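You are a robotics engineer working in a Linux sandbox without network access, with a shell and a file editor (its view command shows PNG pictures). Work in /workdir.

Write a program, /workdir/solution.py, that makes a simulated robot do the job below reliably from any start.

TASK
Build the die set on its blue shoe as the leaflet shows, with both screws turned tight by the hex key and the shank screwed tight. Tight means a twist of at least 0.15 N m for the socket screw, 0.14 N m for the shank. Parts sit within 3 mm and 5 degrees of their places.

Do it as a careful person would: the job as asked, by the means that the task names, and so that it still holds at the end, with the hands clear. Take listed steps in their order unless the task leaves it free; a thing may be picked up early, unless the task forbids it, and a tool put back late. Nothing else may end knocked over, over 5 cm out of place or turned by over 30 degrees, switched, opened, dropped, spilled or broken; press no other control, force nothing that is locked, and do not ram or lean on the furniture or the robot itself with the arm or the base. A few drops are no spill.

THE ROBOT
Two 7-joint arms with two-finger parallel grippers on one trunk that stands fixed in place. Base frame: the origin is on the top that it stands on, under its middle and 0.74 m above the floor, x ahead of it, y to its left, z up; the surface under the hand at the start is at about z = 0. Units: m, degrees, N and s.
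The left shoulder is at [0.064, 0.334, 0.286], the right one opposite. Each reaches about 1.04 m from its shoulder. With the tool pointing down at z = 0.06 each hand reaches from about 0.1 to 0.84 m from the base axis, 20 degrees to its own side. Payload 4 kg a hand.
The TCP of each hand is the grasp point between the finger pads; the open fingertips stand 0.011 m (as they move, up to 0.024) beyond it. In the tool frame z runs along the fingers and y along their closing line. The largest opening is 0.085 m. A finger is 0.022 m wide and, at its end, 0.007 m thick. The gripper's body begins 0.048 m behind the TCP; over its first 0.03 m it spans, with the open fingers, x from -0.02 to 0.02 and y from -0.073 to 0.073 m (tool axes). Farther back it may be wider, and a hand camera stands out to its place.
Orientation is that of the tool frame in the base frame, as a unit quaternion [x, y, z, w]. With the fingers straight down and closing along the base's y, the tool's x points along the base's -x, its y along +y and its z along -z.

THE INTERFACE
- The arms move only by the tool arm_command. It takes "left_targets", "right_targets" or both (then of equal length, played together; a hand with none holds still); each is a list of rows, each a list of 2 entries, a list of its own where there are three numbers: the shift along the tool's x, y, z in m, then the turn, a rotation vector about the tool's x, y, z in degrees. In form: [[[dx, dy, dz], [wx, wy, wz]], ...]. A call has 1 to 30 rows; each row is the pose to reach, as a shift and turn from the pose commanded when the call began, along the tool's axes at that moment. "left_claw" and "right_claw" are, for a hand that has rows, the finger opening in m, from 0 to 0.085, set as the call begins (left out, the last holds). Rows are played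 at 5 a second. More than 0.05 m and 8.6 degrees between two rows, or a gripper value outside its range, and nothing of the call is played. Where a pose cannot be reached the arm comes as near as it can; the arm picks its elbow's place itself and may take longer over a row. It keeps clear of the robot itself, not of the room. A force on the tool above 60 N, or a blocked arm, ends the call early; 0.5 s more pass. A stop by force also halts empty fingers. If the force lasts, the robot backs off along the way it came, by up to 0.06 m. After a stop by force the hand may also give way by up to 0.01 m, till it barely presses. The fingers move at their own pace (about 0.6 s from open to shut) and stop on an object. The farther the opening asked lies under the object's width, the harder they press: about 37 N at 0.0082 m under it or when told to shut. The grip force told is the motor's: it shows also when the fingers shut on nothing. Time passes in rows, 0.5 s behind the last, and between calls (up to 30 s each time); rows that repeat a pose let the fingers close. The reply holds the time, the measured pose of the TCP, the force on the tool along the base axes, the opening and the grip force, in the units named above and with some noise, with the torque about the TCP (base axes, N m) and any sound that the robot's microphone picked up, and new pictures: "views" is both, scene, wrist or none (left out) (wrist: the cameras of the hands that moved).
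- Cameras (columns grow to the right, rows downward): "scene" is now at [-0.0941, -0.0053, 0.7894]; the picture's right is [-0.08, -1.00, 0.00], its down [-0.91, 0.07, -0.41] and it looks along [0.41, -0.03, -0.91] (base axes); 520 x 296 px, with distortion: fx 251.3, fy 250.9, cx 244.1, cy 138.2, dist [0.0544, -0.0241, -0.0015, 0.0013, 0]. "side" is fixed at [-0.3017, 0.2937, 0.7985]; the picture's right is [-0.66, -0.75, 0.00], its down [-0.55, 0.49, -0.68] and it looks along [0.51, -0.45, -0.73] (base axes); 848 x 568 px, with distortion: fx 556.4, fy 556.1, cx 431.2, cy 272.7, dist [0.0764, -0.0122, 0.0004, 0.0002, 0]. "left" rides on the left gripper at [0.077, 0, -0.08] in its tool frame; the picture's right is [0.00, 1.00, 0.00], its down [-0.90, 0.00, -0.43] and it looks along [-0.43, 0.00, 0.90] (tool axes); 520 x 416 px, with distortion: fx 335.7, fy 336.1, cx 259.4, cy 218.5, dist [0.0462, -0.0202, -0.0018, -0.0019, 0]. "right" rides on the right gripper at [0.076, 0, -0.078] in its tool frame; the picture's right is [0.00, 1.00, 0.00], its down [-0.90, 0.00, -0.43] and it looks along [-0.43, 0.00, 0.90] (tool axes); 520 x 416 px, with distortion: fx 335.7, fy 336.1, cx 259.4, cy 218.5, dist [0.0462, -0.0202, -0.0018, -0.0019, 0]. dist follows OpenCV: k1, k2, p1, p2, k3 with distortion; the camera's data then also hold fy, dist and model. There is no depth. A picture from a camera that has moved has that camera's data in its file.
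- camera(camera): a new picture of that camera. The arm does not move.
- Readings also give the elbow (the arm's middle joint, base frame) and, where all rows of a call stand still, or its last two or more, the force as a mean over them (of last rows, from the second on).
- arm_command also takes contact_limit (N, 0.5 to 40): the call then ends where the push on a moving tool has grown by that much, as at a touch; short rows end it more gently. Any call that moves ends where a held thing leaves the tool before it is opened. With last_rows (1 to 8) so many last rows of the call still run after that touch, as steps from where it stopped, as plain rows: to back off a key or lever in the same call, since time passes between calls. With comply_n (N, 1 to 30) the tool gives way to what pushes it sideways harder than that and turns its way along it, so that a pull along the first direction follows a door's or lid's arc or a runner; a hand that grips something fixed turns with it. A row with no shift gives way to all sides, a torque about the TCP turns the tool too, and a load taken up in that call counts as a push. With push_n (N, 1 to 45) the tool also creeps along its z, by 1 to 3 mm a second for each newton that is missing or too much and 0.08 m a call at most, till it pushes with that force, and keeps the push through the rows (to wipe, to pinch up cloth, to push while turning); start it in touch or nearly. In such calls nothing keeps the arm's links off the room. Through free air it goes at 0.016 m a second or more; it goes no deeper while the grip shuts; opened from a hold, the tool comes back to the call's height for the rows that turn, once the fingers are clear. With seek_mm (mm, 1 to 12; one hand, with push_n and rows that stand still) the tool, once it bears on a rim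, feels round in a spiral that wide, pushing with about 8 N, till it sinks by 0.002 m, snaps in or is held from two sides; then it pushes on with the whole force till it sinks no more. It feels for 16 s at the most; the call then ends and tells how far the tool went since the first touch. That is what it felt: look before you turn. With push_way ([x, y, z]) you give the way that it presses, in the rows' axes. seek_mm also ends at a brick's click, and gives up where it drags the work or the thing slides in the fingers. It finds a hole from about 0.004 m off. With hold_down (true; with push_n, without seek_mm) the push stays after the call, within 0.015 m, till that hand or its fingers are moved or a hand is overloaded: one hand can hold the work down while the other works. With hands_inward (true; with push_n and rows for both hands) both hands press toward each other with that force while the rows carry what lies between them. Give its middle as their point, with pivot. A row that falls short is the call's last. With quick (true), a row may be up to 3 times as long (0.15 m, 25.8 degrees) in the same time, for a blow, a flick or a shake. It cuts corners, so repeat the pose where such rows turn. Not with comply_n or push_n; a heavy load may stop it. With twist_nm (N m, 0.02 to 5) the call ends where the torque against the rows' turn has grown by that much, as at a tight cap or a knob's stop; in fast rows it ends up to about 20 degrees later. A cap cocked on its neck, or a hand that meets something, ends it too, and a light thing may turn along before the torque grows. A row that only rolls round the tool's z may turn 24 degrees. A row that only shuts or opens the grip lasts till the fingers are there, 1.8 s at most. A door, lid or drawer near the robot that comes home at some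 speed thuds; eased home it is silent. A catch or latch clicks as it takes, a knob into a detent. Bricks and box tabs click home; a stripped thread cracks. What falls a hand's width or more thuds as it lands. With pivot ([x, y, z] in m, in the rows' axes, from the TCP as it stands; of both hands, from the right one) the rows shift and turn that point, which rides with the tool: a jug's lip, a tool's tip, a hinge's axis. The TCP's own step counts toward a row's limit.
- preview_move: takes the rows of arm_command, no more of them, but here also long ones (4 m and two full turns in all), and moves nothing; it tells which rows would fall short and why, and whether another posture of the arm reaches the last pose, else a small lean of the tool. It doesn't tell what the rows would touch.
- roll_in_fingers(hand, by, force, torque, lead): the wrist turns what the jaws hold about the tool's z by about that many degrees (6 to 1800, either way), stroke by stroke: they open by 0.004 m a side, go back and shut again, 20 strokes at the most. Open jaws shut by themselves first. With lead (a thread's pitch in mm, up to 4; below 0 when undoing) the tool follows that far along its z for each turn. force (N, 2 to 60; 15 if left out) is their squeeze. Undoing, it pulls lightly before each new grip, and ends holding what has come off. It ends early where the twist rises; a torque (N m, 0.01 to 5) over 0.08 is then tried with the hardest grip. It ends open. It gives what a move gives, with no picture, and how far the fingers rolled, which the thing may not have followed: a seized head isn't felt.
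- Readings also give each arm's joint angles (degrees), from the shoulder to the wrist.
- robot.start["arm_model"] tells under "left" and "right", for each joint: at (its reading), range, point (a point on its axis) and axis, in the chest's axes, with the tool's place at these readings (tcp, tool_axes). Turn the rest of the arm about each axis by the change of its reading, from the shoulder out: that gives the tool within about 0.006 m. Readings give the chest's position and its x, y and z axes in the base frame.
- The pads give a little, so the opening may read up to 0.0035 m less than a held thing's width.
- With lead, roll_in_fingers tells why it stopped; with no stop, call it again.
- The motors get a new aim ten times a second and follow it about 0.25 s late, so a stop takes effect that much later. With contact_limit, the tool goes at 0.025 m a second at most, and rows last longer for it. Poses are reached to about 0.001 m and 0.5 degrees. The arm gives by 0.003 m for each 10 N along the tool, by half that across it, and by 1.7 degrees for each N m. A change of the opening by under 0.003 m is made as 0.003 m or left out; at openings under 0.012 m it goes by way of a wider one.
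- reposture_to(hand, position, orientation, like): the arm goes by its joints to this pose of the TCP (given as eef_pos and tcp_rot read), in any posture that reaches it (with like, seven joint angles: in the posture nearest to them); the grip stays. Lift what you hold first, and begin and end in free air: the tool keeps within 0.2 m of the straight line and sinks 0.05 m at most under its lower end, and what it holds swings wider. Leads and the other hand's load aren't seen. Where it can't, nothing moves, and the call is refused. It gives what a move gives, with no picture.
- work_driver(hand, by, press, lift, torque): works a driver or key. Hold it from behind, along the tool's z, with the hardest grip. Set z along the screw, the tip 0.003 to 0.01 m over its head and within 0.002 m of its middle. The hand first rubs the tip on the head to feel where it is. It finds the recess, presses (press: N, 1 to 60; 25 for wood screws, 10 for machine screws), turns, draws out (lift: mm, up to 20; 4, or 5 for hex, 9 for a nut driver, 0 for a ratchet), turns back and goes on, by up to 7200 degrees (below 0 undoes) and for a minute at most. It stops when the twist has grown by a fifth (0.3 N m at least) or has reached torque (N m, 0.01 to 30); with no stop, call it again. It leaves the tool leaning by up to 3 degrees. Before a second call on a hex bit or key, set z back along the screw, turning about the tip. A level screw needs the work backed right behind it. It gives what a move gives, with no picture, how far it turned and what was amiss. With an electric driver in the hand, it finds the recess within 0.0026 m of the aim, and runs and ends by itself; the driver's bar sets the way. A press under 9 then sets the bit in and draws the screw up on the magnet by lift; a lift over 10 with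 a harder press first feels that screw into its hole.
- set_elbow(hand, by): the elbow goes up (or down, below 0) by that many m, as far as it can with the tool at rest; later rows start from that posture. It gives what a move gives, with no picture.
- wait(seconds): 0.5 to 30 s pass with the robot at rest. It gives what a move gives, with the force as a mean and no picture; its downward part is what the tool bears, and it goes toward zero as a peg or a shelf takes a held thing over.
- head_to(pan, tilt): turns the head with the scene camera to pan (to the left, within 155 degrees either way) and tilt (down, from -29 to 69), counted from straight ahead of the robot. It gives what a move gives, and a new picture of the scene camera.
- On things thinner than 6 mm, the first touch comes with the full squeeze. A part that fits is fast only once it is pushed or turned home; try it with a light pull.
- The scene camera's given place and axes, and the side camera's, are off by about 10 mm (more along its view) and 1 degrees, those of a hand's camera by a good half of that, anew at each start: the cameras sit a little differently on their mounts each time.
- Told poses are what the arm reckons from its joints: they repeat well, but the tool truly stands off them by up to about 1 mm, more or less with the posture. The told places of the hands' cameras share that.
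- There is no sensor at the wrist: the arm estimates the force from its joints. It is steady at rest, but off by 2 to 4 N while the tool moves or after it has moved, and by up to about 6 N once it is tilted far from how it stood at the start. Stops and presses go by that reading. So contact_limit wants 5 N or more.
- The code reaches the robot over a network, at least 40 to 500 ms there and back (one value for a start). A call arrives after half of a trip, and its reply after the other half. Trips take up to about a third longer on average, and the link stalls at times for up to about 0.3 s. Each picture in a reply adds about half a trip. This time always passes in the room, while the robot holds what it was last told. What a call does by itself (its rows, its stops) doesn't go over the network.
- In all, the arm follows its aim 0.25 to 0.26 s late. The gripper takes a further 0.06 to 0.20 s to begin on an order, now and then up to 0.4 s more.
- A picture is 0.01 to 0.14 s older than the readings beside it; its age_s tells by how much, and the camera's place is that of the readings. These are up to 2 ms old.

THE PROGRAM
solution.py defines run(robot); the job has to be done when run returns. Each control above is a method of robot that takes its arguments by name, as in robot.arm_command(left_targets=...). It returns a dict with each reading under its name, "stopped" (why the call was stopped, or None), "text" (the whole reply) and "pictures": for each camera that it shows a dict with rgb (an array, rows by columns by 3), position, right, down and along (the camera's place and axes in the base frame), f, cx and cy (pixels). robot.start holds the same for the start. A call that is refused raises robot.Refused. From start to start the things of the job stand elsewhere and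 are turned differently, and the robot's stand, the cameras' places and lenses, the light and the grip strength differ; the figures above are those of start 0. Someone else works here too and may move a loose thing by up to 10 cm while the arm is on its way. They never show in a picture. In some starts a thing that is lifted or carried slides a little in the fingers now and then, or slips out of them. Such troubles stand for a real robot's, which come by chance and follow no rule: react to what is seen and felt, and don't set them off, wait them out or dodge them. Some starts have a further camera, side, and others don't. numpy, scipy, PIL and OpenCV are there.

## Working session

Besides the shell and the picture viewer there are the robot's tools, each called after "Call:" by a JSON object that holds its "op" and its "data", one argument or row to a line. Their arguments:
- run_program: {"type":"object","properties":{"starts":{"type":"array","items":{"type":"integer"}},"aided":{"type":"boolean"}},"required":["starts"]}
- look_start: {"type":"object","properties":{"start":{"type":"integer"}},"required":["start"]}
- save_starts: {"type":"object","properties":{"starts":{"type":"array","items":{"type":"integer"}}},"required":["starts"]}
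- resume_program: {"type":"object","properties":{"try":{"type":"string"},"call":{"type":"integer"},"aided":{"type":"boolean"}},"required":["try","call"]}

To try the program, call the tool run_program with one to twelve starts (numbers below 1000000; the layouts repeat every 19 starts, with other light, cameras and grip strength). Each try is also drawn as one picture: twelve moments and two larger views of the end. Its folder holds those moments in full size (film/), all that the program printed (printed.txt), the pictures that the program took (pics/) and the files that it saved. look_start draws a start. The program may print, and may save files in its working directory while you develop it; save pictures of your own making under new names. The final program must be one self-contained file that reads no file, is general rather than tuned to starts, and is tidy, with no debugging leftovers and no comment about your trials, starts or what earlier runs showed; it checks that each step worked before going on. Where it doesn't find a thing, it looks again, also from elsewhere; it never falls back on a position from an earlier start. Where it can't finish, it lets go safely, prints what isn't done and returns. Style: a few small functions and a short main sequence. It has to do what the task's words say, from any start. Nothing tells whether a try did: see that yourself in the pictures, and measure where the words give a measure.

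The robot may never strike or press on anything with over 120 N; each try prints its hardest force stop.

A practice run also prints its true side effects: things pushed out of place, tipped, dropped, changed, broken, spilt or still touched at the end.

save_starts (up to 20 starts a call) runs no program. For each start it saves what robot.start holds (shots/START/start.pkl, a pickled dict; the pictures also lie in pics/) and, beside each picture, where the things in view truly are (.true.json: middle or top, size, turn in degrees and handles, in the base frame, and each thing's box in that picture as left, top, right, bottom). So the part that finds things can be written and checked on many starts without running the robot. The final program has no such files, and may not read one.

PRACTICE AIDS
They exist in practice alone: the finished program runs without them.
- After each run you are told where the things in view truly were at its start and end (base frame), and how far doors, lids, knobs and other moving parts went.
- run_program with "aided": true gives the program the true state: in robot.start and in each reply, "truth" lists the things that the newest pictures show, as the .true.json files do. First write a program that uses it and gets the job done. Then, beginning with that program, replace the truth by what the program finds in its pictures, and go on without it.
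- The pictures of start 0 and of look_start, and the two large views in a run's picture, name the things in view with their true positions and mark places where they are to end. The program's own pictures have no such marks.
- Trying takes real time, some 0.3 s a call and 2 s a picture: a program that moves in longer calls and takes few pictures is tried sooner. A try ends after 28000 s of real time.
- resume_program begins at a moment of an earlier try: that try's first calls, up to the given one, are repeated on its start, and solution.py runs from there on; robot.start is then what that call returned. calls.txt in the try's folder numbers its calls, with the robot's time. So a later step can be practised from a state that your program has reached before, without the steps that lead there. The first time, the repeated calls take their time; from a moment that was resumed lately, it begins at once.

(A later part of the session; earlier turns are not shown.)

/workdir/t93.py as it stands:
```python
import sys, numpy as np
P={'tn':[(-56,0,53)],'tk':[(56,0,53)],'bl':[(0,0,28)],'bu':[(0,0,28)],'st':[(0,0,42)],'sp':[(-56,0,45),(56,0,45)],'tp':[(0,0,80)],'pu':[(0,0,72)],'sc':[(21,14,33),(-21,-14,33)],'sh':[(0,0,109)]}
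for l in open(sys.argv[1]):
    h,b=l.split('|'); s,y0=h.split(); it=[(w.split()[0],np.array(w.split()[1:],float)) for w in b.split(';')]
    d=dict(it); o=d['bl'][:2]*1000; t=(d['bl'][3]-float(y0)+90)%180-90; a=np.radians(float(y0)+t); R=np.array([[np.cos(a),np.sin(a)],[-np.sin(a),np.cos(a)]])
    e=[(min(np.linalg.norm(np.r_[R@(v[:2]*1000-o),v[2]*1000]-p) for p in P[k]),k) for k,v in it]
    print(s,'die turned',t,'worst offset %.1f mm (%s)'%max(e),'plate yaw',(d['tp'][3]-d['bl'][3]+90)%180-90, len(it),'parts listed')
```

View /workdir/v/turn202.png

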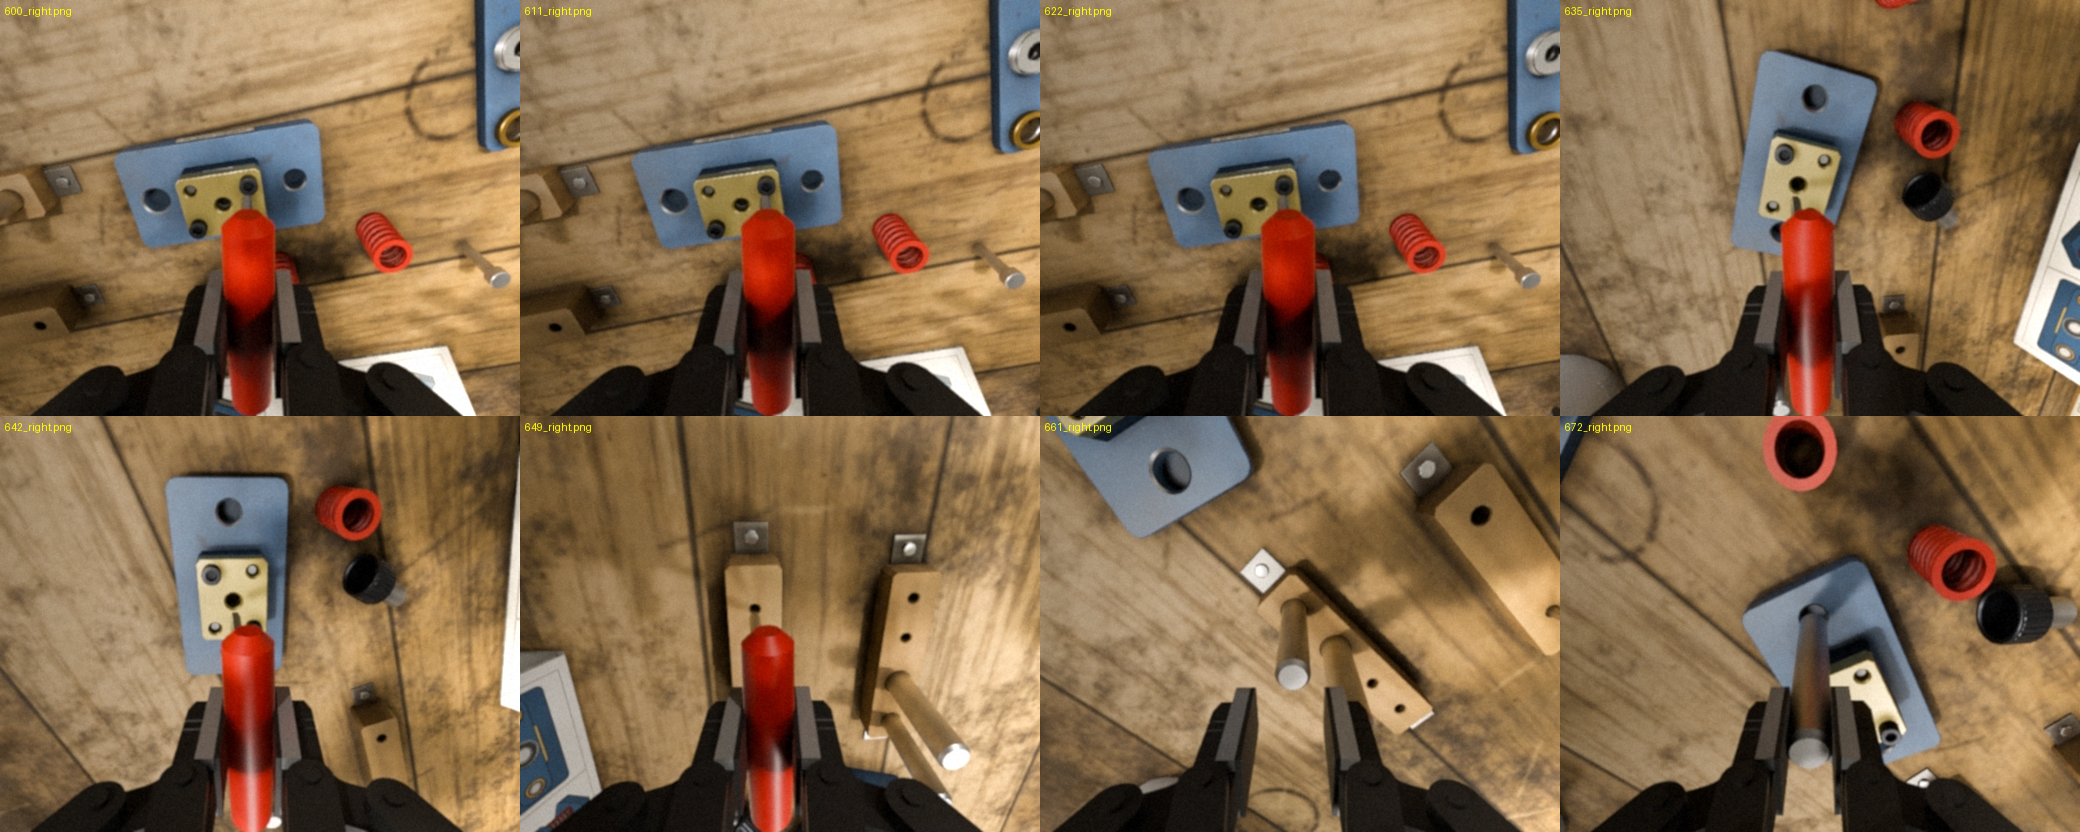

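Call:
{"op": "run_program", "data": {
  "starts": [212,213,214,215,216,217,218,229,221,224,225,248],
  "aided": false
}}

```text
start 212: the program ran to its end; ended at 1513 s after 735 calls; force stops 0; side effects: none; picture: runs/039_start212/film.png
truly, at the start (base frame, m): thin pillar middle [0.295, -0.209, 0.056], turned -90.0 degrees; thick pillar middle [0.295, -0.249, 0.056], turned -90.0 degrees; die block middle [0.163, -0.105, 0.008], turned -176.0 degrees; die bush middle [0.165, 0.058, 0.008], turned -171.0 degrees; stripper plate middle [0.296, 0.291, 0.006], turned -139.0 degrees; die spring middle [0.311, 0.094, 0.025], turned -112.0 degrees; die spring middle [0.471, -0.108, 0.025], turned 28.0 degrees; top plate middle [0.429, 0.061, 0.01], turned -87.0 degrees; punch middle [0.352, -0.206, 0.028], turned -129.0 degrees; socket screw middle [0.166, -0.213, 0.005], turned 117.0 degrees; socket screw middle [0.198, -0.286, 0.005], turned -123.0 degrees; shank middle [0.488, -0.194, 0.016], turned -107.0 degrees; hex key middle [0.41, -0.321, 0.063], turned -90.0 degrees; leaflet middle [0.647, 0.005, 0.133], turned -86.0 degrees; die shoe middle [0.325, -0.05, 0.021], turned -90.0 degrees; carton middle [0.691, -0.415, 0.025], turned -89.0 degrees
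truly, at the end (base frame, m): thin pillar middle [0.325, 0.005, 0.053], turned -92.0 degrees; thick pillar middle [0.321, -0.107, 0.053], turned -70.0 degrees; die block middle [0.322, -0.051, 0.028], turned -92.0 degrees; die bush middle [0.323, -0.051, 0.028], turned -173.0 degrees; stripper plate middle [0.323, -0.05, 0.042], turned -91.0 degrees; die spring middle [0.324, 0.005, 0.045], turned -114.0 degrees; die spring middle [0.32, -0.107, 0.045], turned 67.0 degrees; top plate middle [0.323, -0.051, 0.08], turned -93.0 degrees; punch middle [0.323, -0.051, 0.072], turned -118.0 degrees; socket screw middle [0.309, -0.029, 0.033], turned -43.0 degrees; socket screw middle [0.336, -0.072, 0.033], turned 123.0 degrees; shank middle [0.323, -0.051, 0.109], turned 142.0 degrees

start 213: the program ran to its end; ended at 1612 s after 806 calls; force stops 0; side effects: none; picture: runs/039_start213/film.png
truly, at the start (base frame, m): thin pillar middle [0.295, -0.159, 0.056], turned -90.0 degrees; thick pillar middle [0.295, -0.199, 0.056], turned -90.0 degrees; die block middle [0.235, 0.316, 0.008], turned -128.0 degrees; die bush middle [0.206, -0.013, 0.008], turned -71.0 degrees; stripper plate middle [0.351, 0.245, 0.006], turned -168.0 degrees; die spring middle [0.057, 0.076, 0.025], turned -131.0 degrees; die spring middle [0.266, 0.234, 0.025], turned -163.0 degrees; top plate middle [0.457, 0.262, 0.01], turned -100.0 degrees; punch middle [0.25, -0.147, 0.007], turned -68.0 degrees; socket screw middle [0.351, -0.248, 0.005], turned 6.0 degrees; socket screw middle [0.263, -0.245, 0.005], turned -16.0 degrees; shank middle [0.429, -0.061, 0.016], turned 173.0 degrees; hex key middle [0.41, -0.271, 0.063], turned -90.0 degrees; die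 shoe middle [0.325, 0.0, 0.021], turned -90.0 degrees; carton middle [0.691, -0.365, 0.025], turned -89.0 degrees; leaflet middle [0.633, 0.027, 0.133], turned -89.0 degrees
truly, at the end (base frame, m): thin pillar middle [0.331, 0.057, 0.053], turned -75.0 degrees; thick pillar middle [0.321, -0.054, 0.053], turned -76.0 degrees; die block middle [0.325, 0.001, 0.028], turned -95.0 degrees; die bush middle [0.326, 0.002, 0.028], turned -76.0 degrees; stripper plate middle [0.325, 0.001, 0.042], turned 85.0 degrees; die spring middle [0.32, -0.055, 0.045], turned -176.0 degrees; die spring middle [0.33, 0.057, 0.045], turned 171.0 degrees; top plate middle [0.326, 0.002, 0.08], turned -96.0 degrees; punch middle [0.326, 0.002, 0.072], turned 8.0 degrees; socket screw middle [0.338, -0.021, 0.033], turned -120.0 degrees; socket screw middle [0.313, 0.023, 0.033], turned -13.0 degrees; shank middle [0.326, 0.002, 0.109], turned 125.0 degrees

start 214: the program ran to its end; ended at 1591 s after 909 calls; force stops 0; side effects: none; picture: runs/039_start214/film.png
truly, at the start (base frame, m): thin pillar middle [0.295, -0.159, 0.056], turned -90.0 degrees; thick pillar middle [0.295, -0.199, 0.056], turned -90.0 degrees; die block middle [0.306, 0.382, 0.008], turned 59.0 degrees; die bush middle [0.261, 0.191, 0.008], turned 71.0 degrees; stripper plate middle [0.099, 0.019, 0.006], turned -164.0 degrees; die spring middle [0.282, 0.309, 0.025], turned 98.0 degrees; die spring middle [0.287, 0.132, 0.025], turned -15.0 degrees; top plate middle [0.514, 0.306, 0.01], turned 129.0 degrees; punch middle [0.356, -0.178, 0.028], turned 43.0 degrees; socket screw middle [0.432, -0.366, 0.005], turned 54.0 degrees; socket screw middle [0.335, -0.232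, 0.005], turned -57.0 degrees; shank middle [0.422, -0.021, 0.016], turned -19.0 degrees; hex key middle [0.41, -0.271, 0.063], turned -90.0 degrees; die shoe middle [0.325, 0.0, 0.021], turned -90.0 degrees; leaflet middle [0.654, -0.034, 0.133], turned -87.0 degrees; carton middle [0.691, -0.365, 0.025], turned -89.0 degrees
truly, at the end (base frame, m): thin pillar middle [0.328, 0.055, 0.053], turned -76.0 degrees; thick pillar middle [0.318, -0.056, 0.053], turned -76.0 degrees; die block middle [0.323, 0.0, 0.028], turned -94.0 degrees; die bush middle [0.323, 0.0, 0.028], turned 46.0 degrees; stripper plate middle [0.323, 0.0, 0.042], turned -94.0 degrees; die spring middle [0.328, 0.057, 0.045], turned 74.0 degrees; die spring middle [0.318, -0.056, 0.045], turned -19.0 degrees; top plate middle [0.323, 0.0, 0.08], turned -96.0 degrees; punch middle [0.323, 0.0, 0.072], turned 57.0 degrees; socket screw middle [0.31, 0.022, 0.033], turned -79.0 degrees; shank middle [0.323, 0.0, 0.109], turned 134.0 degrees

start 215: the program ran to its end; ended at 1647 s after 904 calls; force stops 0; side effects: none; picture: runs/039_start215/film.png
truly, at the start (base frame, m): thin pillar middle [0.295, -0.159, 0.056], turned -90.0 degrees; thick pillar middle [0.295, -0.199, 0.056], turned -90.0 degrees; die block middle [0.264, 0.298, 0.008], turned 22.0 degrees; die bush middle [0.206, 0.185, 0.008], turned 5.0 degrees; stripper plate middle [0.349, 0.202, 0.006], turned 39.0 degrees; die spring middle [0.206, 0.115, 0.025], turned -36.0 degrees; die spring middle [0.483, 0.182, 0.025], turned 147.0 degrees; top plate middle [0.438, 0.068, 0.01], turned 98.0 degrees; punch middle [0.329, -0.17, 0.028], turned 141.0 degrees; socket screw middle [0.228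, -0.169, 0.005], turned 88.0 degrees; socket screw middle [0.148, -0.262, 0.005], turned 122.0 degrees; shank middle [0.455, -0.176, 0.018], turned 174.0 degrees; hex key middle [0.41, -0.271, 0.063], turned -90.0 degrees; leaflet middle [0.631, -0.016, 0.133], turned -86.0 degrees; tool oil spray can middle [0.691, 0.448, 0.1], turned -93.0 degrees; die shoe middle [0.325, 0.0, 0.021], turned -90.0 degrees
truly, at the end (base frame, m): thin pillar middle [0.332, 0.055, 0.053], turned -76.0 degrees; thick pillar middle [0.317, -0.056, 0.053], turned -78.0 degrees; die block middle [0.325, -0.001, 0.028], turned 83.0 degrees; die bush middle [0.325, -0.001, 0.028], turned -22.0 degrees; stripper plate middle [0.325, -0.001, 0.042], turned 83.0 degrees; die spring middle [0.332, 0.055, 0.045], turned -60.0 degrees; die spring middle [0.317, -0.056, 0.045], turned 101.0 degrees; top plate middle [0.324, 0.0, 0.08], turned -98.0 degrees; punch middle [0.324, -0.001, 0.072], turned 148.0 degrees; socket screw middle [0.314, 0.022, 0.033], turned 23.0 degrees; socket screw middle [0.336, -0.024, 0.033], turned 54.0 degrees; shank middle [0.324, 0.0, 0.109], turned 107.0 degrees

start 216: the program ran to its end; ended at 1569 s after 878 calls; force stops 0; side effects: none; picture: runs/039_start216/film.png
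truly, at the start (base frame, m): thin pillar middle [0.295, -0.259, 0.056], turned -90.0 degrees; thick pillar middle [0.295, -0.299, 0.056], turned -90.0 degrees; die block middle [0.362, 0.285, 0.008], turned 71.0 degrees; die bush middle [0.21, -0.088, 0.008], turned 81.0 degrees; stripper plate middle [0.474, 0.176, 0.006], turned 129.0 degrees; die spring middle [0.5, -0.023, 0.025], turned -76.0 degrees; die spring middle [0.187, 0.162, 0.025], turned -41.0 degrees; top plate middle [0.343, 0.111, 0.01], turned -66.0 degrees; punch middle [0.416, -0.051, 0.028], turned 94.0 degrees; socket screw middle [0.351, -0.394, 0.005], turned -101.0 degrees; socket screw middle [0.182, -0.304, 0.005], turned 83.0 degrees; shank middle [0.426, -0.165, 0.016], turned 134.0 degrees; hex key middle [0.41, -0.371, 0.063], turned -90.0 degrees; die shoe middle [0.325, -0.1, 0.021], turned -90.0 degrees; leaflet middle [0.645, -0.121, 0.133], turned -93.0 degrees
truly, at the end (base frame, m): thin pillar middle [0.328, -0.044, 0.053], turned -93.0 degrees; thick pillar middle [0.321, -0.156, 0.053], turned -58.0 degrees; die block middle [0.324, -0.1, 0.028], turned 87.0 degrees; die bush middle [0.324, -0.1, 0.028], turned 78.0 degrees; stripper plate middle [0.324, -0.1, 0.042], turned 87.0 degrees; die spring middle [0.32, -0.156, 0.045], turned -42.0 degrees; die spring middle [0.327, -0.043, 0.045], turned -63.0 degrees; top plate middle [0.325, -0.1, 0.08], turned -94.0 degrees; punch middle [0.325, -0.1, 0.072], turned 88.0 degrees; socket screw middle [0.312, -0.078, 0.033], turned 8.0 degrees; socket screw middle [0.337, -0.121, 0.033], turned 163.0 degrees; shank middle [0.325, -0.1, 0.109], turned 153.0 degrees; hex key middle [0.41, -0.371, 0.063], turned -89.0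 degrees

start 217: the program ran to its end; ended at 1683 s after 995 calls; force stops 0; side effects: none; picture: runs/039_start217/film.png
truly, at the start (base frame, m): thin pillar middle [0.295, -0.059, 0.056], turned -90.0 degrees; thick pillar middle [0.295, -0.099, 0.056], turned -90.0 degrees; die block middle [0.243, 0.231, 0.008], turned 74.0 degrees; die bush middle [0.248, 0.363, 0.008], turned -46.0 degrees; stripper plate middle [0.527, 0.308, 0.006], turned 60.0 degrees; die spring middle [0.481, 0.116, 0.025], turned 48.0 degrees; die spring middle [0.187, 0.299, 0.025], turned 5.0 degrees; top plate middle [0.357, 0.306, 0.01], turned 103.0 degrees; punch middle [0.429, 0.033, 0.028], turned 91.0 degrees; socket screw middle [0.202, -0.058, 0.005], turned 155.0 degrees; socket screw middle [0.206, -0.224, 0.005], turned 163.0 degrees; shank middle [0.45, -0.013, 0.016], turned -171.0 degrees; tool oil spray can middle [0.691, 0.548, 0.1], turned -93.0 degrees; die shoe middle [0.325, 0.1, 0.021], turned -90.0 degrees; hex key middle [0.41, -0.171, 0.063], turned -90.0 degrees; leaflet middle [0.652, 0.028, 0.133], turned -85.0 degrees
truly, at the end (base frame, m): thin pillar middle [0.328, 0.156, 0.053], turned -56.0 degrees; thick pillar middle [0.32, 0.044, 0.053], turned -75.0 degrees; die block middle [0.325, 0.1, 0.028], turned 86.0 degrees; die bush middle [0.325, 0.1, 0.028], turned -79.0 degrees; stripper plate middle [0.324, 0.1, 0.042], turned -94.0 degrees; die spring middle [0.32, 0.044, 0.045], turned 2.0 degrees; die spring middle [0.328, 0.158, 0.045], turned -40.0 degrees; top plate middle [0.324, 0.1, 0.08], turned -95.0 degrees; punch middle [0.324, 0.1, 0.072], turned 85.0 degrees; socket screw middle [0.312, 0.121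, 0.033], turned -136.0 degrees; socket screw middle [0.337, 0.078, 0.033], turned 27.0 degrees; shank middle [0.324, 0.1, 0.109], turned -125.0 degrees

start 218: the program ran to its end; ended at 2382 s after 1295 calls; force stops 0; side effects: none; picture: runs/039_start218/film.png
truly, at the start (base frame, m): thin pillar middle [0.245, -0.209, 0.056], turned -90.0 degrees; thick pillar middle [0.245, -0.249, 0.056], turned -90.0 degrees; die block middle [0.226, 0.253, 0.008], turned 129.0 degrees; die bush middle [0.306, -0.178, 0.008], turned -106.0 degrees; stripper plate middle [0.399, 0.069, 0.006], turned 10.0 degrees; die spring middle [0.464, -0.194, 0.025], turned 24.0 degrees; die spring middle [0.282, 0.138, 0.025], turned 46.0 degrees; top plate middle [0.407, 0.287, 0.01], turned 54.0 degrees; punch middle [0.4, -0.14, 0.028], turned 35.0 degrees; socket screw middle [0.276, -0.351, 0.005], turned -21.0 degrees; socket screw middle [0.178, -0.181, 0.005], turned -158.0 degrees; shank middle [0.463, -0.059, 0.016], turned 51.0 degrees; hex key middle [0.36, -0.321, 0.063], turned -90.0 degrees; leaflet middle [0.609, 0.006, 0.133], turned -91.0 degrees; carton middle [0.641, -0.415, 0.025], turned -89.0 degrees; paste tin middle [0.641, -0.522, 0.023], turned -93.0 degrees
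truly, at the end (base frame, m): thin pillar middle [0.289, 0.002, 0.053], turned -69.0 degrees; thick pillar middle [0.25, -0.102, 0.053], turned -90.0 degrees; die block middle [0.27, -0.05, 0.028], turned 70.0 degrees; die bush middle [0.27, -0.05, 0.028], turned -126.0 degrees; stripper plate middle [0.27, -0.05, 0.042], turned 70.0 degrees; die spring middle [0.25, -0.102, 0.045], turned 106.0 degrees; die spring middle [0.289, 0.003, 0.045], turned 5.0 degrees; top plate middle [0.27, -0.05, 0.08], turned -111.0 degrees; punch middle [0.27, -0.05, 0.072], turned 36.0 degrees; socket screw middle [0.264, -0.025, 0.033], turned 127.0 degrees; socket screw middle [0.275, -0.074, 0.033], turned 71.0 degrees; shank middle [0.27, -0.05, 0.109], turned 32.0 degrees

start 229: the program ran to its end; ended at 2071 s after 1242 calls; force stops 0; side effects: none; picture: runs/039_start229/film.png
truly, at the start (base frame, m): thin pillar middle [0.096, -0.038, 0.056], turned -135.0 degrees; thick pillar middle [0.068, -0.066, 0.056], turned -135.0 degrees; die block middle [0.422, 0.13, 0.008], turned 126.0 degrees; die bush middle [0.365, 0.068, 0.008], turned -43.0 degrees; stripper plate middle [0.287, 0.374, 0.006], turned -54.0 degrees; die spring middle [0.485, 0.23, 0.025], turned -168.0 degrees; die spring middle [0.161, 0.257, 0.025], turned 140.0 degrees; top plate middle [0.359, 0.215, 0.01], turned -136.0 degrees; punch middle [0.326, 0.032, 0.028], turned -5.0 degrees; socket screw middle [0.083, -0.118, 0.005], turned 155.0 degrees; socket screw middle [-0.033, -0.125, 0.005], turned 131.0 degrees; shank middle [0.21, -0.169, 0.016], turned -1.0 degrees; leaflet middle [0.411, -0.228, 0.133], turned -139.0 degrees; die shoe middle [0.23,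 0.053, 0.021], turned -135.0 degrees; tool oil spray can middle [0.805, 0.112, 0.1], turned -138.0 degrees; hex key middle [0.098, -0.199, 0.063], turned -135.0 degrees
truly, at the end (base frame, m): thin pillar middle [0.27, 0.091, 0.053], turned -99.0 degrees; thick pillar middle [0.188, 0.015, 0.053], turned -118.0 degrees; die block middle [0.229, 0.053, 0.028], turned 43.0 degrees; die bush middle [0.23, 0.053, 0.028], turned -63.0 degrees; stripper plate middle [0.229, 0.053, 0.042], turned 43.0 degrees; die spring middle [0.188, 0.016, 0.045], turned 97.0 degrees; die spring middle [0.271, 0.092, 0.045], turned 178.0 degrees; top plate middle [0.229, 0.054, 0.08], turned -137.0 degrees; punch middle [0.229, 0.054, 0.072], turned -18.0 degrees; socket screw middle [0.223, 0.029, 0.033], turned 3.0 degrees; socket screw middle [0.235, 0.078, 0.033], turned 14.0 degrees; shank middle [0.229, 0.054, 0.109], turned 33.0 degrees; leaflet middle [0.411, -0.228, 0.133], turned -139.0 degrees; hex key middle [0.098, -0.199, 0.063], turned -135.0 degrees; carton middle [0.231, -0.464, 0.025], turned -134.0 degrees; die shoe middle [0.229, 0.053, 0.021], turned -137.0 degrees

start 221: the program ran to its end; ended at 1601 s after 872 calls; force stops 0; side effects: none; picture: runs/039_start221/film.png
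truly, at the start (base frame, m): thin pillar middle [0.295, -0.259, 0.056], turned -90.0 degrees; thick pillar middle [0.295, -0.299, 0.056], turned -90.0 degrees; die block middle [0.181, -0.082, 0.008], turned -152.0 degrees; die bush middle [0.218, 0.228, 0.008], turned -39.0 degrees; stripper plate middle [0.303, 0.267, 0.006], turned 148.0 degrees; die spring middle [0.396, 0.02, 0.025], turned 12.0 degrees; die spring middle [0.418, -0.071, 0.025], turned -106.0 degrees; top plate middle [0.269, 0.121, 0.01], turned 6.0 degrees; punch middle [0.435, 0.103, 0.028], turned -140.0 degrees; socket screw middle [0.319, -0.204, 0.005], turned -129.0 degrees; socket screw middle [0.233, -0.228, 0.005], turned 97.0 degrees; shank middle [0.437, -0.141, 0.016], turned -48.0 degrees; hex key middle [0.41, -0.371, 0.063], turned -90.0 degrees; leaflet middle [0.654, -0.121, 0.133], turned -92.0 degrees; tool oil spray can middle [0.691, 0.348, 0.1], turned -93.0 degrees; die shoe middle [0.325, -0.1, 0.021], turned -90.0 degrees
truly, at the end (base frame, m): thin pillar middle [0.323, -0.044, 0.053], turned -92.0 degrees; thick pillar middle [0.322, -0.156, 0.053], turned -53.0 degrees; die block middle [0.322, -0.1, 0.028], turned -90.0 degrees; die bush middle [0.322, -0.099, 0.028], turned -74.0 degrees; stripper plate middle [0.322, -0.1, 0.042], turned 90.0 degrees; die spring middle [0.324, -0.043, 0.045], turned 30.0 degrees; die spring middle [0.321, -0.156, 0.045], turned -67.0 degrees; top plate middle [0.322, -0.1, 0.08], turned -91.0 degrees; punch middle [0.322, -0.1, 0.072], turned -147.0 degrees; socket screw middle [0.308, -0.079, 0.033], turned 16.0 degrees; socket screw middle [0.336, -0.121, 0.033], turned 127.0 degrees; shank middle [0.322, -0.1,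 0.109], turned -113.0 degrees; hex key middle [0.41, -0.37, 0.063], turned -90.0 degrees

start 224: the program ran to its end; ended at 1657 s after 781 calls; force stops 0; side effects: none; picture: runs/039_start224/film.png
truly, at the start (base frame, m): thin pillar middle [0.295, -0.259, 0.056], turned -90.0 degrees; thick pillar middle [0.295, -0.299, 0.056], turned -90.0 degrees; die block middle [0.195, 0.013, 0.008], turned 139.0 degrees; die bush middle [0.278, 0.246, 0.008], turned 167.0 degrees; stripper plate middle [0.122, 0.202, 0.006], turned -106.0 degrees; die spring middle [0.377, 0.019, 0.025], turned 163.0 degrees; die spring middle [0.301, 0.153, 0.025], turned -171.0 degrees; top plate middle [0.406, 0.24, 0.01], turned 95.0 degrees; punch middle [0.406, -0.207, 0.028], turned -58.0 degrees; socket screw middle [0.176, -0.242, 0.005], turned 103.0 degrees; socket screw middle [0.16, -0.324, 0.005], turned -92.0 degrees; shank middle [0.432, -0.102, 0.016], turned -134.0 degrees; hex key middle [0.41, -0.371, 0.063], turned -90.0 degrees; leaflet middle [0.653, -0.02, 0.133], turned -87.0 degrees; tool oil spray can middle [0.691, 0.348, 0.1], turned -93.0 degrees; die shoe middle [0.325, -0.1, 0.021], turned -90.0 degrees
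truly, at the end (base frame, m): thin pillar middle [0.331, -0.045, 0.053], turned -98.0 degrees; thick pillar middle [0.316, -0.156, 0.053], turned -77.0 degrees; die block middle [0.324, -0.1, 0.028], turned 83.0 degrees; die bush middle [0.324, -0.1, 0.028], turned 120.0 degrees; stripper plate middle [0.324, -0.1, 0.042], turned -97.0 degrees; die spring middle [0.316, -0.156, 0.045], turned 174.0 degrees; die spring middle [0.33, -0.044, 0.045], turned -178.0 degrees; top plate middle [0.323, -0.1, 0.08], turned -98.0 degrees; punch middle [0.323, -0.1, 0.072], turned -28.0 degrees; socket screw middle [0.335, -0.123, 0.033], turned -78.0 degrees; socket screw middle [0.312, -0.078, 0.033], turned 85.0 degrees; shank middle [0.323, -0.1, 0.109], turned 141.0 degrees; hex key middle [0.41, -0.371, 0.063], turned -90.0 degrees

start 225: the program ran to its end; ended at 1352 s after 744 calls; force stops 0; side effects: none; picture: runs/039_start225/film.png
truly, at the start (base frame, m): thin pillar middle [0.295, -0.159, 0.056], turned -90.0 degrees; thick pillar middle [0.295, -0.199, 0.056], turned -90.0 degrees; die block middle [0.165, 0.238, 0.008], turned -77.0 degrees; die bush middle [0.179, -0.047, 0.008], turned 130.0 degrees; stripper plate middle [0.461, 0.353, 0.006], turned 160.0 degrees; die spring middle [0.343, -0.118, 0.025], turned 118.0 degrees; die spring middle [0.17, 0.32, 0.025], turned -37.0 degrees; top plate middle [0.378, 0.197, 0.01], turned -167.0 degrees; punch middle [0.188, -0.288, 0.028], turned 113.0 degrees; socket screw middle [0.237, -0.159, 0.005], turned 86.0 degrees; socket screw middle [0.338, -0.251, 0.005], turned -39.0 degrees; shank middle [0.474, 0.084, 0.016], turned -11.0 degrees; hex key middle [0.41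, -0.271, 0.063], turned -90.0 degrees; leaflet middle [0.627, -0.043, 0.133], turned -91.0 degrees; die shoe middle [0.325, 0.0, 0.021], turned -90.0 degrees; carton middle [0.691, -0.365, 0.025], turned -89.0 degrees
truly, at the end (base frame, m): thin pillar middle [0.33, 0.055, 0.053], turned -78.0 degrees; thick pillar middle [0.313, -0.055, 0.053], turned -80.0 degrees; die block middle [0.322, -0.001, 0.028], turned -98.0 degrees; die bush middle [0.323, 0.0, 0.028], turned 123.0 degrees; stripper plate middle [0.322, -0.001, 0.042], turned 81.0 degrees; die spring middle [0.313, -0.056, 0.045], turned 110.0 degrees; die spring middle [0.33, 0.056, 0.045], turned -26.0 degrees; top plate middle [0.321, 0.0, 0.08], turned -99.0 degrees; socket screw middle [0.333, -0.024, 0.033], turned -77.0 degrees; socket screw middle [0.312, 0.022, 0.033], turned -117.0 degrees; shank middle [0.321, 0.0, 0.109], turned 19.0 degrees

start 248: the program ran to its end; ended at 1933 s after 891 calls; force stops 0; side effects: none; picture: runs/039_start248/film.png
truly, at the start (base frame, m): thin pillar middle [0.096, -0.038, 0.056], turned -135.0 degrees; thick pillar middle [0.068, -0.066, 0.056], turned -135.0 degrees; die block middle [0.422, 0.13, 0.008], turned 126.0 degrees; die bush middle [0.365, 0.068, 0.008], turned -43.0 degrees; stripper plate middle [0.287, 0.373, 0.006], turned -54.0 degrees; die spring middle [0.485, 0.229, 0.025], turned -168.0 degrees; die spring middle [0.161, 0.257, 0.025], turned 140.0 degrees; top plate middle [0.359, 0.215, 0.01], turned -136.0 degrees; punch middle [0.326, 0.031, 0.028], turned -5.0 degrees; socket screw middle [0.083, -0.118, 0.005], turned 155.0 degrees; socket screw middle [-0.033, -0.125, 0.005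], turned 131.0 degrees; shank middle [0.21, -0.169, 0.016], turned -1.0 degrees; leaflet middle [0.411, -0.228, 0.133], turned -139.0 degrees; hex key middle [0.098, -0.199, 0.063], turned -135.0 degrees; die shoe middle [0.23, 0.053, 0.021], turned -135.0 degrees; tool oil spray can middle [0.805, 0.111, 0.1], turned -138.0 degrees
truly, at the end (base frame, m): thin pillar middle [0.275, 0.087, 0.053], turned -105.0 degrees; thick pillar middle [0.186, 0.018, 0.053], turned -105.0 degrees; die block middle [0.23, 0.053, 0.028], turned 38.0 degrees; die bush middle [0.23, 0.052, 0.028], turned -72.0 degrees; stripper plate middle [0.23, 0.052, 0.042], turned 38.0 degrees; die spring middle [0.186, 0.019, 0.045], turned 103.0 degrees; die spring middle [0.275, 0.088, 0.045], turned -169.0 degrees; top plate middle [0.231, 0.052, 0.08], turned -142.0 degrees; punch middle [0.231, 0.052, 0.072], turned -11.0 degrees; socket screw middle [0.222, 0.029, 0.033], turned 40.0 degrees; socket screw middle [0.238, 0.077, 0.033], turned -38.0 degrees; shank middle [0.231, 0.052, 0.109], turned -108.0 degrees; leaflet middle [0.411, -0.228, 0.133], turned -139.0 degrees; hex key middle [0.099, -0.198, 0.063], turned -135.0 degrees; carton middle [0.23, -0.464, 0.025], turned -134.0 degrees; die shoe middle [0.23, 0.053, 0.021], turned -142.0 degrees
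```

```bash
cd /workdir; md5sum solution.py final_a.py runs/039_start212/solution.py; for d in runs/039_*; do echo "== $d: $(cat $d/printed.txt | head -5)"; done; cat > end039.txt <<'EOF'
212 -90 | tn .325 .005 .053; tk .321 -.107 .053; bl .322 -.051 .028 -92; bu .323 -.051 .028; st .323 -.050 .042 -91; sp .324 .005 .045; sp .320 -.107 .045; tp .323 -.051 .080 -93; pu .323 -.051 .072; sc .309 -.029 .033; sc .336 -.072 .033; sh .323 -.051 .109
213 -90 | tn .331 .057 .053; tk .321 -.054 .053; bl .325 .001 .028 -95; bu .326 .002 .028; st .325 .001 .042 85; sp .320 -.055 .045; sp .330 .057 .045; tp .326 .002 .080 -96; pu .326 .002 .072; sc .338 -.021 .033; sc .313 .023 .033; sh .326 .002 .109
214 -90 | tn .328 .055 .053; tk .318 -.056 .053; bl .323 .000 .028 -94; bu .323 .000 .028; st .323 .000 .042 -94; sp .328 .057 .045; sp .318 -.056 .045; tp .323 .000 .080 -96; pu .323 .000 .072; sc .310 .022 .033; sh .323 .000 .109
215 -90 | tn .332 .055 .053; tk .317 -.056 .053; bl .325 -.001 .028 83; bu .325 -.001 .028; st .325 -.001 .042 83; sp .332 .055 .045; sp .317 -.056 .045; tp .324 .000 .080 -98; pu .324 -.001 .072; sc .314 .022 .033; sc .336 -.024 .033; sh .324 .000 .109
216 -90 | tn .328 -.044 .053; tk .321 -.156 .053; bl .324 -.100 .028 87; bu .324 -.100 .028; st .324 -.100 .042 87; sp .320 -.156 .045; sp .327 -.043 .045; tp .325 -.100 .080 -94; pu .325 -.100 .072; sc .312 -.078 .033; sc .337 -.121 .033; sh .325 -.100 .109
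217 -90 | tn .328 .156 .053; tk .320 .044 .053; bl .325 .100 .028 86; bu .325 .100 .028; st .324 .100 .042 -94; sp .320 .044 .045; sp .328 .158 .045; tp .324 .100 .080 -95; pu .324 .100 .072; sc .312 .121 .033; sc .337 .078 .033; sh .324 .100 .109
218 -90 | tn .289 .002 .053; tk .250 -.102 .053; bl .270 -.050 .028 70; bu .270 -.050 .028; st .270 -.050 .042 70; sp .250 -.102 .045; sp .289 .003 .045; tp .270 -.050 .080 -111; pu .270 -.050 .072; sc .264 -.025 .033; sc .275 -.074 .033; sh .270 -.050 .109
229 -135 | tn .270 .091 .053; tk .188 .015 .053; bl .229 .053 .028 43; bu .230 .053 .028; st .229 .053 .042 43; sp .188 .016 .045; sp .271 .092 .045; tp .229 .054 .080 -137; pu .229 .054 .072; sc .223 .029 .033; sc .235 .078 .033; sh .229 .054 .109
221 -90 | tn .323 -.044 .053; tk .322 -.156 .053; bl .322 -.100 .028 -90; bu .322 -.099 .028; st .322 -.100 .042 90; sp .324 -.043 .045; sp .321 -.156 .045; tp .322 -.100 .080 -91; pu .322 -.100 .072; sc .308 -.079 .033; sc .336 -.121 .033; sh .322 -.100 .109
224 -90 | tn .331 -.045 .053; tk .316 -.156 .053; bl .324 -.100 .028 83; bu .324 -.100 .028; st .324 -.100 .042 -97; sp .316 -.156 .045; sp .330 -.044 .045; tp .323 -.100 .080 -98; pu .323 -.100 .072; sc .335 -.123 .033; sc .312 -.078 .033; sh .323 -.100 .109
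225 -90 | tn .330 .055 .053; tk .313 -.055 .053; bl .322 -.001 .028 -98; bu .323 .000 .028; st .322 -.001 .042 81; sp .313 -.056 .045; sp .330 .056 .045; tp .321 .000 .080 -99; sc .333 -.024 .033; sc .312 .022 .033; sh .321 .000 .109
248 -135 | tn .275 .087 .053; tk .186 .018 .053; bl .230 .053 .028 38; bu .230 .052 .028; st .230 .052 .042 38; sp .186 .019 .045; sp .275 .088 .045; tp .231 .052 .080 -142; pu .231 .052 .072; sc .222 .029 .033; sc .238 .077 .033; sh .231 .052 .109
EOF
python3 t93.py end039.txt
for d in runs/038_* runs/039_*; do echo "$d $(cut -d' ' -f4- $d/calls.txt | sort | uniq -c | sort -rn | awk '{$1=$1; printf "%s; ", $0}' | cut -c1-260)"; done
python3 - <<'EOF'
from PIL import Image, ImageDraw
import glob
key=lambda p:int(p.split('/')[-1].split('_')[0])
W=Image.new('RGB',(520*4,416*3))
for i,d in enumerate(sorted(glob.glob('runs/039_*'))):
    p=sorted(glob.glob(d+'/pics/*.png'),key=key)[-1]
    im=Image.open(p).convert('RGB').resize((520,416)); ImageDraw.Draw(im).text((5,5),p[5:],fill='yellow'); W.paste(im,(520*(i%4),416*(i//4)))
W.save('v/last039.png')
W=Image.new('RGB',(520*4,310*3))
for i,d in enumerate(sorted(glob.glob('runs/039_*'))):
    p=sorted(glob.glob(d+'/film/*.png'))[-1]
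    im=Image.open(p).convert('RGB').resize((520,310)); ImageDraw.Draw(im).text((5,5),p[5:],fill='yellow'); W.paste(im,(520*(i%4),310*(i//4)))
W.save('v/end039.png')
for s in (214,225):
    f=sorted(glob.glob(f'runs/039_start{s}/pics/*.png'),key=key)[-30:]
    W=Image.new('RGB',(346*6,277*5))
    for i,p in enumerate(f):
        im=Image.open(p).convert('RGB').resize((346,277)); ImageDraw.Draw(im).text((5,5),p.split('/')[-1],fill='yellow'); W.paste(im,(346*(i%6),277*(i//6)))
    W.save(f'v/last{s}.png')
EOF
```

```text
3f0bfa3e17d48466203d5752bd1b11b4  solution.py
3f0bfa3e17d48466203d5752bd1b11b4  final_a.py
3f0bfa3e17d48466203d5752bd1b11b4  runs/039_start212/solution.py
== runs/039_start212: 
== runs/039_start213: 
== runs/039_start214: 
== runs/039_start215: 
== runs/039_start216: 
== runs/039_start217: 
== runs/039_start218: 
== runs/039_start221: 
== runs/039_start224: 
== runs/039_start225: 
== runs/039_start229: 
== runs/039_start248: 
212 die turned -2.0 worst offset 1.4 mm (st) plate yaw -1.0 12 parts listed
213 die turned -5.0 worst offset 1.4 mm (tp) plate yaw -1.0 12 parts listed
214 die turned -4.0 worst offset 1.6 mm (sp) plate yaw -2.0 11 parts listed
215 die turned -7.0 worst offset 1.4 mm (tp) plate yaw -1.0 12 parts listed
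216 die turned -3.0 worst offset 1.1 mm (sp) plate yaw -1.0 12 parts listed
217 die turned -4.0 worst offset 2.3 mm (sp) plate yaw -1.0 12 parts listed
218 die turned -20.0 worst offset 1.1 mm (sc) plate yaw -1.0 12 parts listed
229 die turned -2.0 worst offset 1.3 mm (sp) plate yaw 0.0 12 parts listed
221 die turned 0.0 worst offset 2.2 mm (sp) plate yaw -1.0 12 parts listed
224 die turned -7.0 worst offset 1.2 mm (tk) plate yaw -1.0 12 parts listed
225 die turned -8.0 worst offset 1.9 mm (tk) plate yaw -1.0 11 parts listed
248 die turned -7.0 worst offset 1.4 mm (tp) plate yaw 0.0 12 parts listed
runs/038_start200 563 arm_command; 229 camera; 219 preview_move; 11 set_elbow; 2 roll_in_fingers; 1 head_to; 
runs/038_start201 560 arm_command; 244 camera; 230 preview_move; 14 set_elbow; 2 roll_in_fingers; 1 head_to; 
runs/038_start202 563 arm_command; 238 preview_move; 230 camera; 9 set_elbow; 2 roll_in_fingers; 1 head_to; 
runs/038_start203 472 arm_command; 171 camera; 167 preview_move; 10 set_elbow; 2 roll_in_fingers; 1 reposture_to; 1 head_to; 
runs/038_start204 442 arm_command; 156 camera; 144 preview_move; 12 set_elbow; 2 roll_in_fingers; 1 head_to; 
runs/038_start205 502 arm_command; 186 camera; 183 preview_move; 13 set_elbow; 2 roll_in_fingers; 1 reposture_to; 1 head_to; 
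runs/038_start206 772 arm_command; 340 camera; 334 preview_move; 17 set_elbow; 2 roll_in_fingers; 1 head_to; 
runs/038_start207 421 arm_command; 144 camera; 138 preview_move; 11 set_elbow; 2 roll_in_fingers; 1 head_to; 
runs/038_start208 445 arm_command; 151 camera; 144 preview_move; 11 set_elbow; 2 roll_in_fingers; 1 head_to; 
runs/038_start209 465 arm_command; 171 camera; 167 preview_move; 20 set_elbow; 2 roll_in_fingers; 1 head_to; 
runs/038_start210 482 arm_command; 185 preview_move; 174 camera; 14 set_elbow; 2 roll_in_fingers; 1 head_to; 
runs/038_start211 573 arm_command; 235 camera; 230 preview_move; 8 set_elbow; 2 roll_in_fingers; 1 head_to; 
runs/039_start212 429 arm_command; 150 camera; 144 preview_move; 8 set_elbow; 2 roll_in_fingers; 1 reposture_to; 1 head_to; 
runs/039_start213 473 arm_command; 165 camera; 154 preview_move; 11 set_elbow; 2 roll_in_fingers; 1 head_to; 
runs/039_start214 504 arm_command; 197 camera; 194 preview_move; 11 set_elbow; 2 roll_in_fingers; 1 head_to; 
runs/039_start215 504 arm_command; 193 camera; 192 preview_move; 12 set_elbow; 2 roll_in_fingers; 1 head_to; 
runs/039_start216 495 arm_command; 196 camera; 172 preview_move; 12 set_elbow; 2 roll_in_fingers; 1 head_to; 
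runs/039_start217 534 arm_command; 227 camera; 214 preview_move; 17 set_elbow; 2 roll_in_fingers; 1 head_to; 
runs/039_start218 672 arm_command; 308 camera; 298 preview_move; 14 set_elbow; 2 roll_in_fingers; 1 head_to; 
runs/039_start221 493 arm_command; 192 camera; 174 preview_move; 10 set_elbow; 2 roll_in_fingers; 1 head_to; 
runs/039_start224 453 arm_command; 157 camera; 156 preview_move; 12 set_elbow; 2 roll_in_fingers; 1 head_to; 
runs/039_start225 439 arm_command; 148 camera; 142 preview_move; 12 set_elbow; 2 roll_in_fingers; 1 head_to; 
runs/039_start229 649 arm_command; 289 preview_move; 280 camera; 21 set_elbow; 2 roll_in_fingers; 1 head_to; 
runs/039_start248 500 arm_command; 192 preview_move; 180 camera; 16 set_elbow; 2 roll_in_fingers; 1 head_to; 
```

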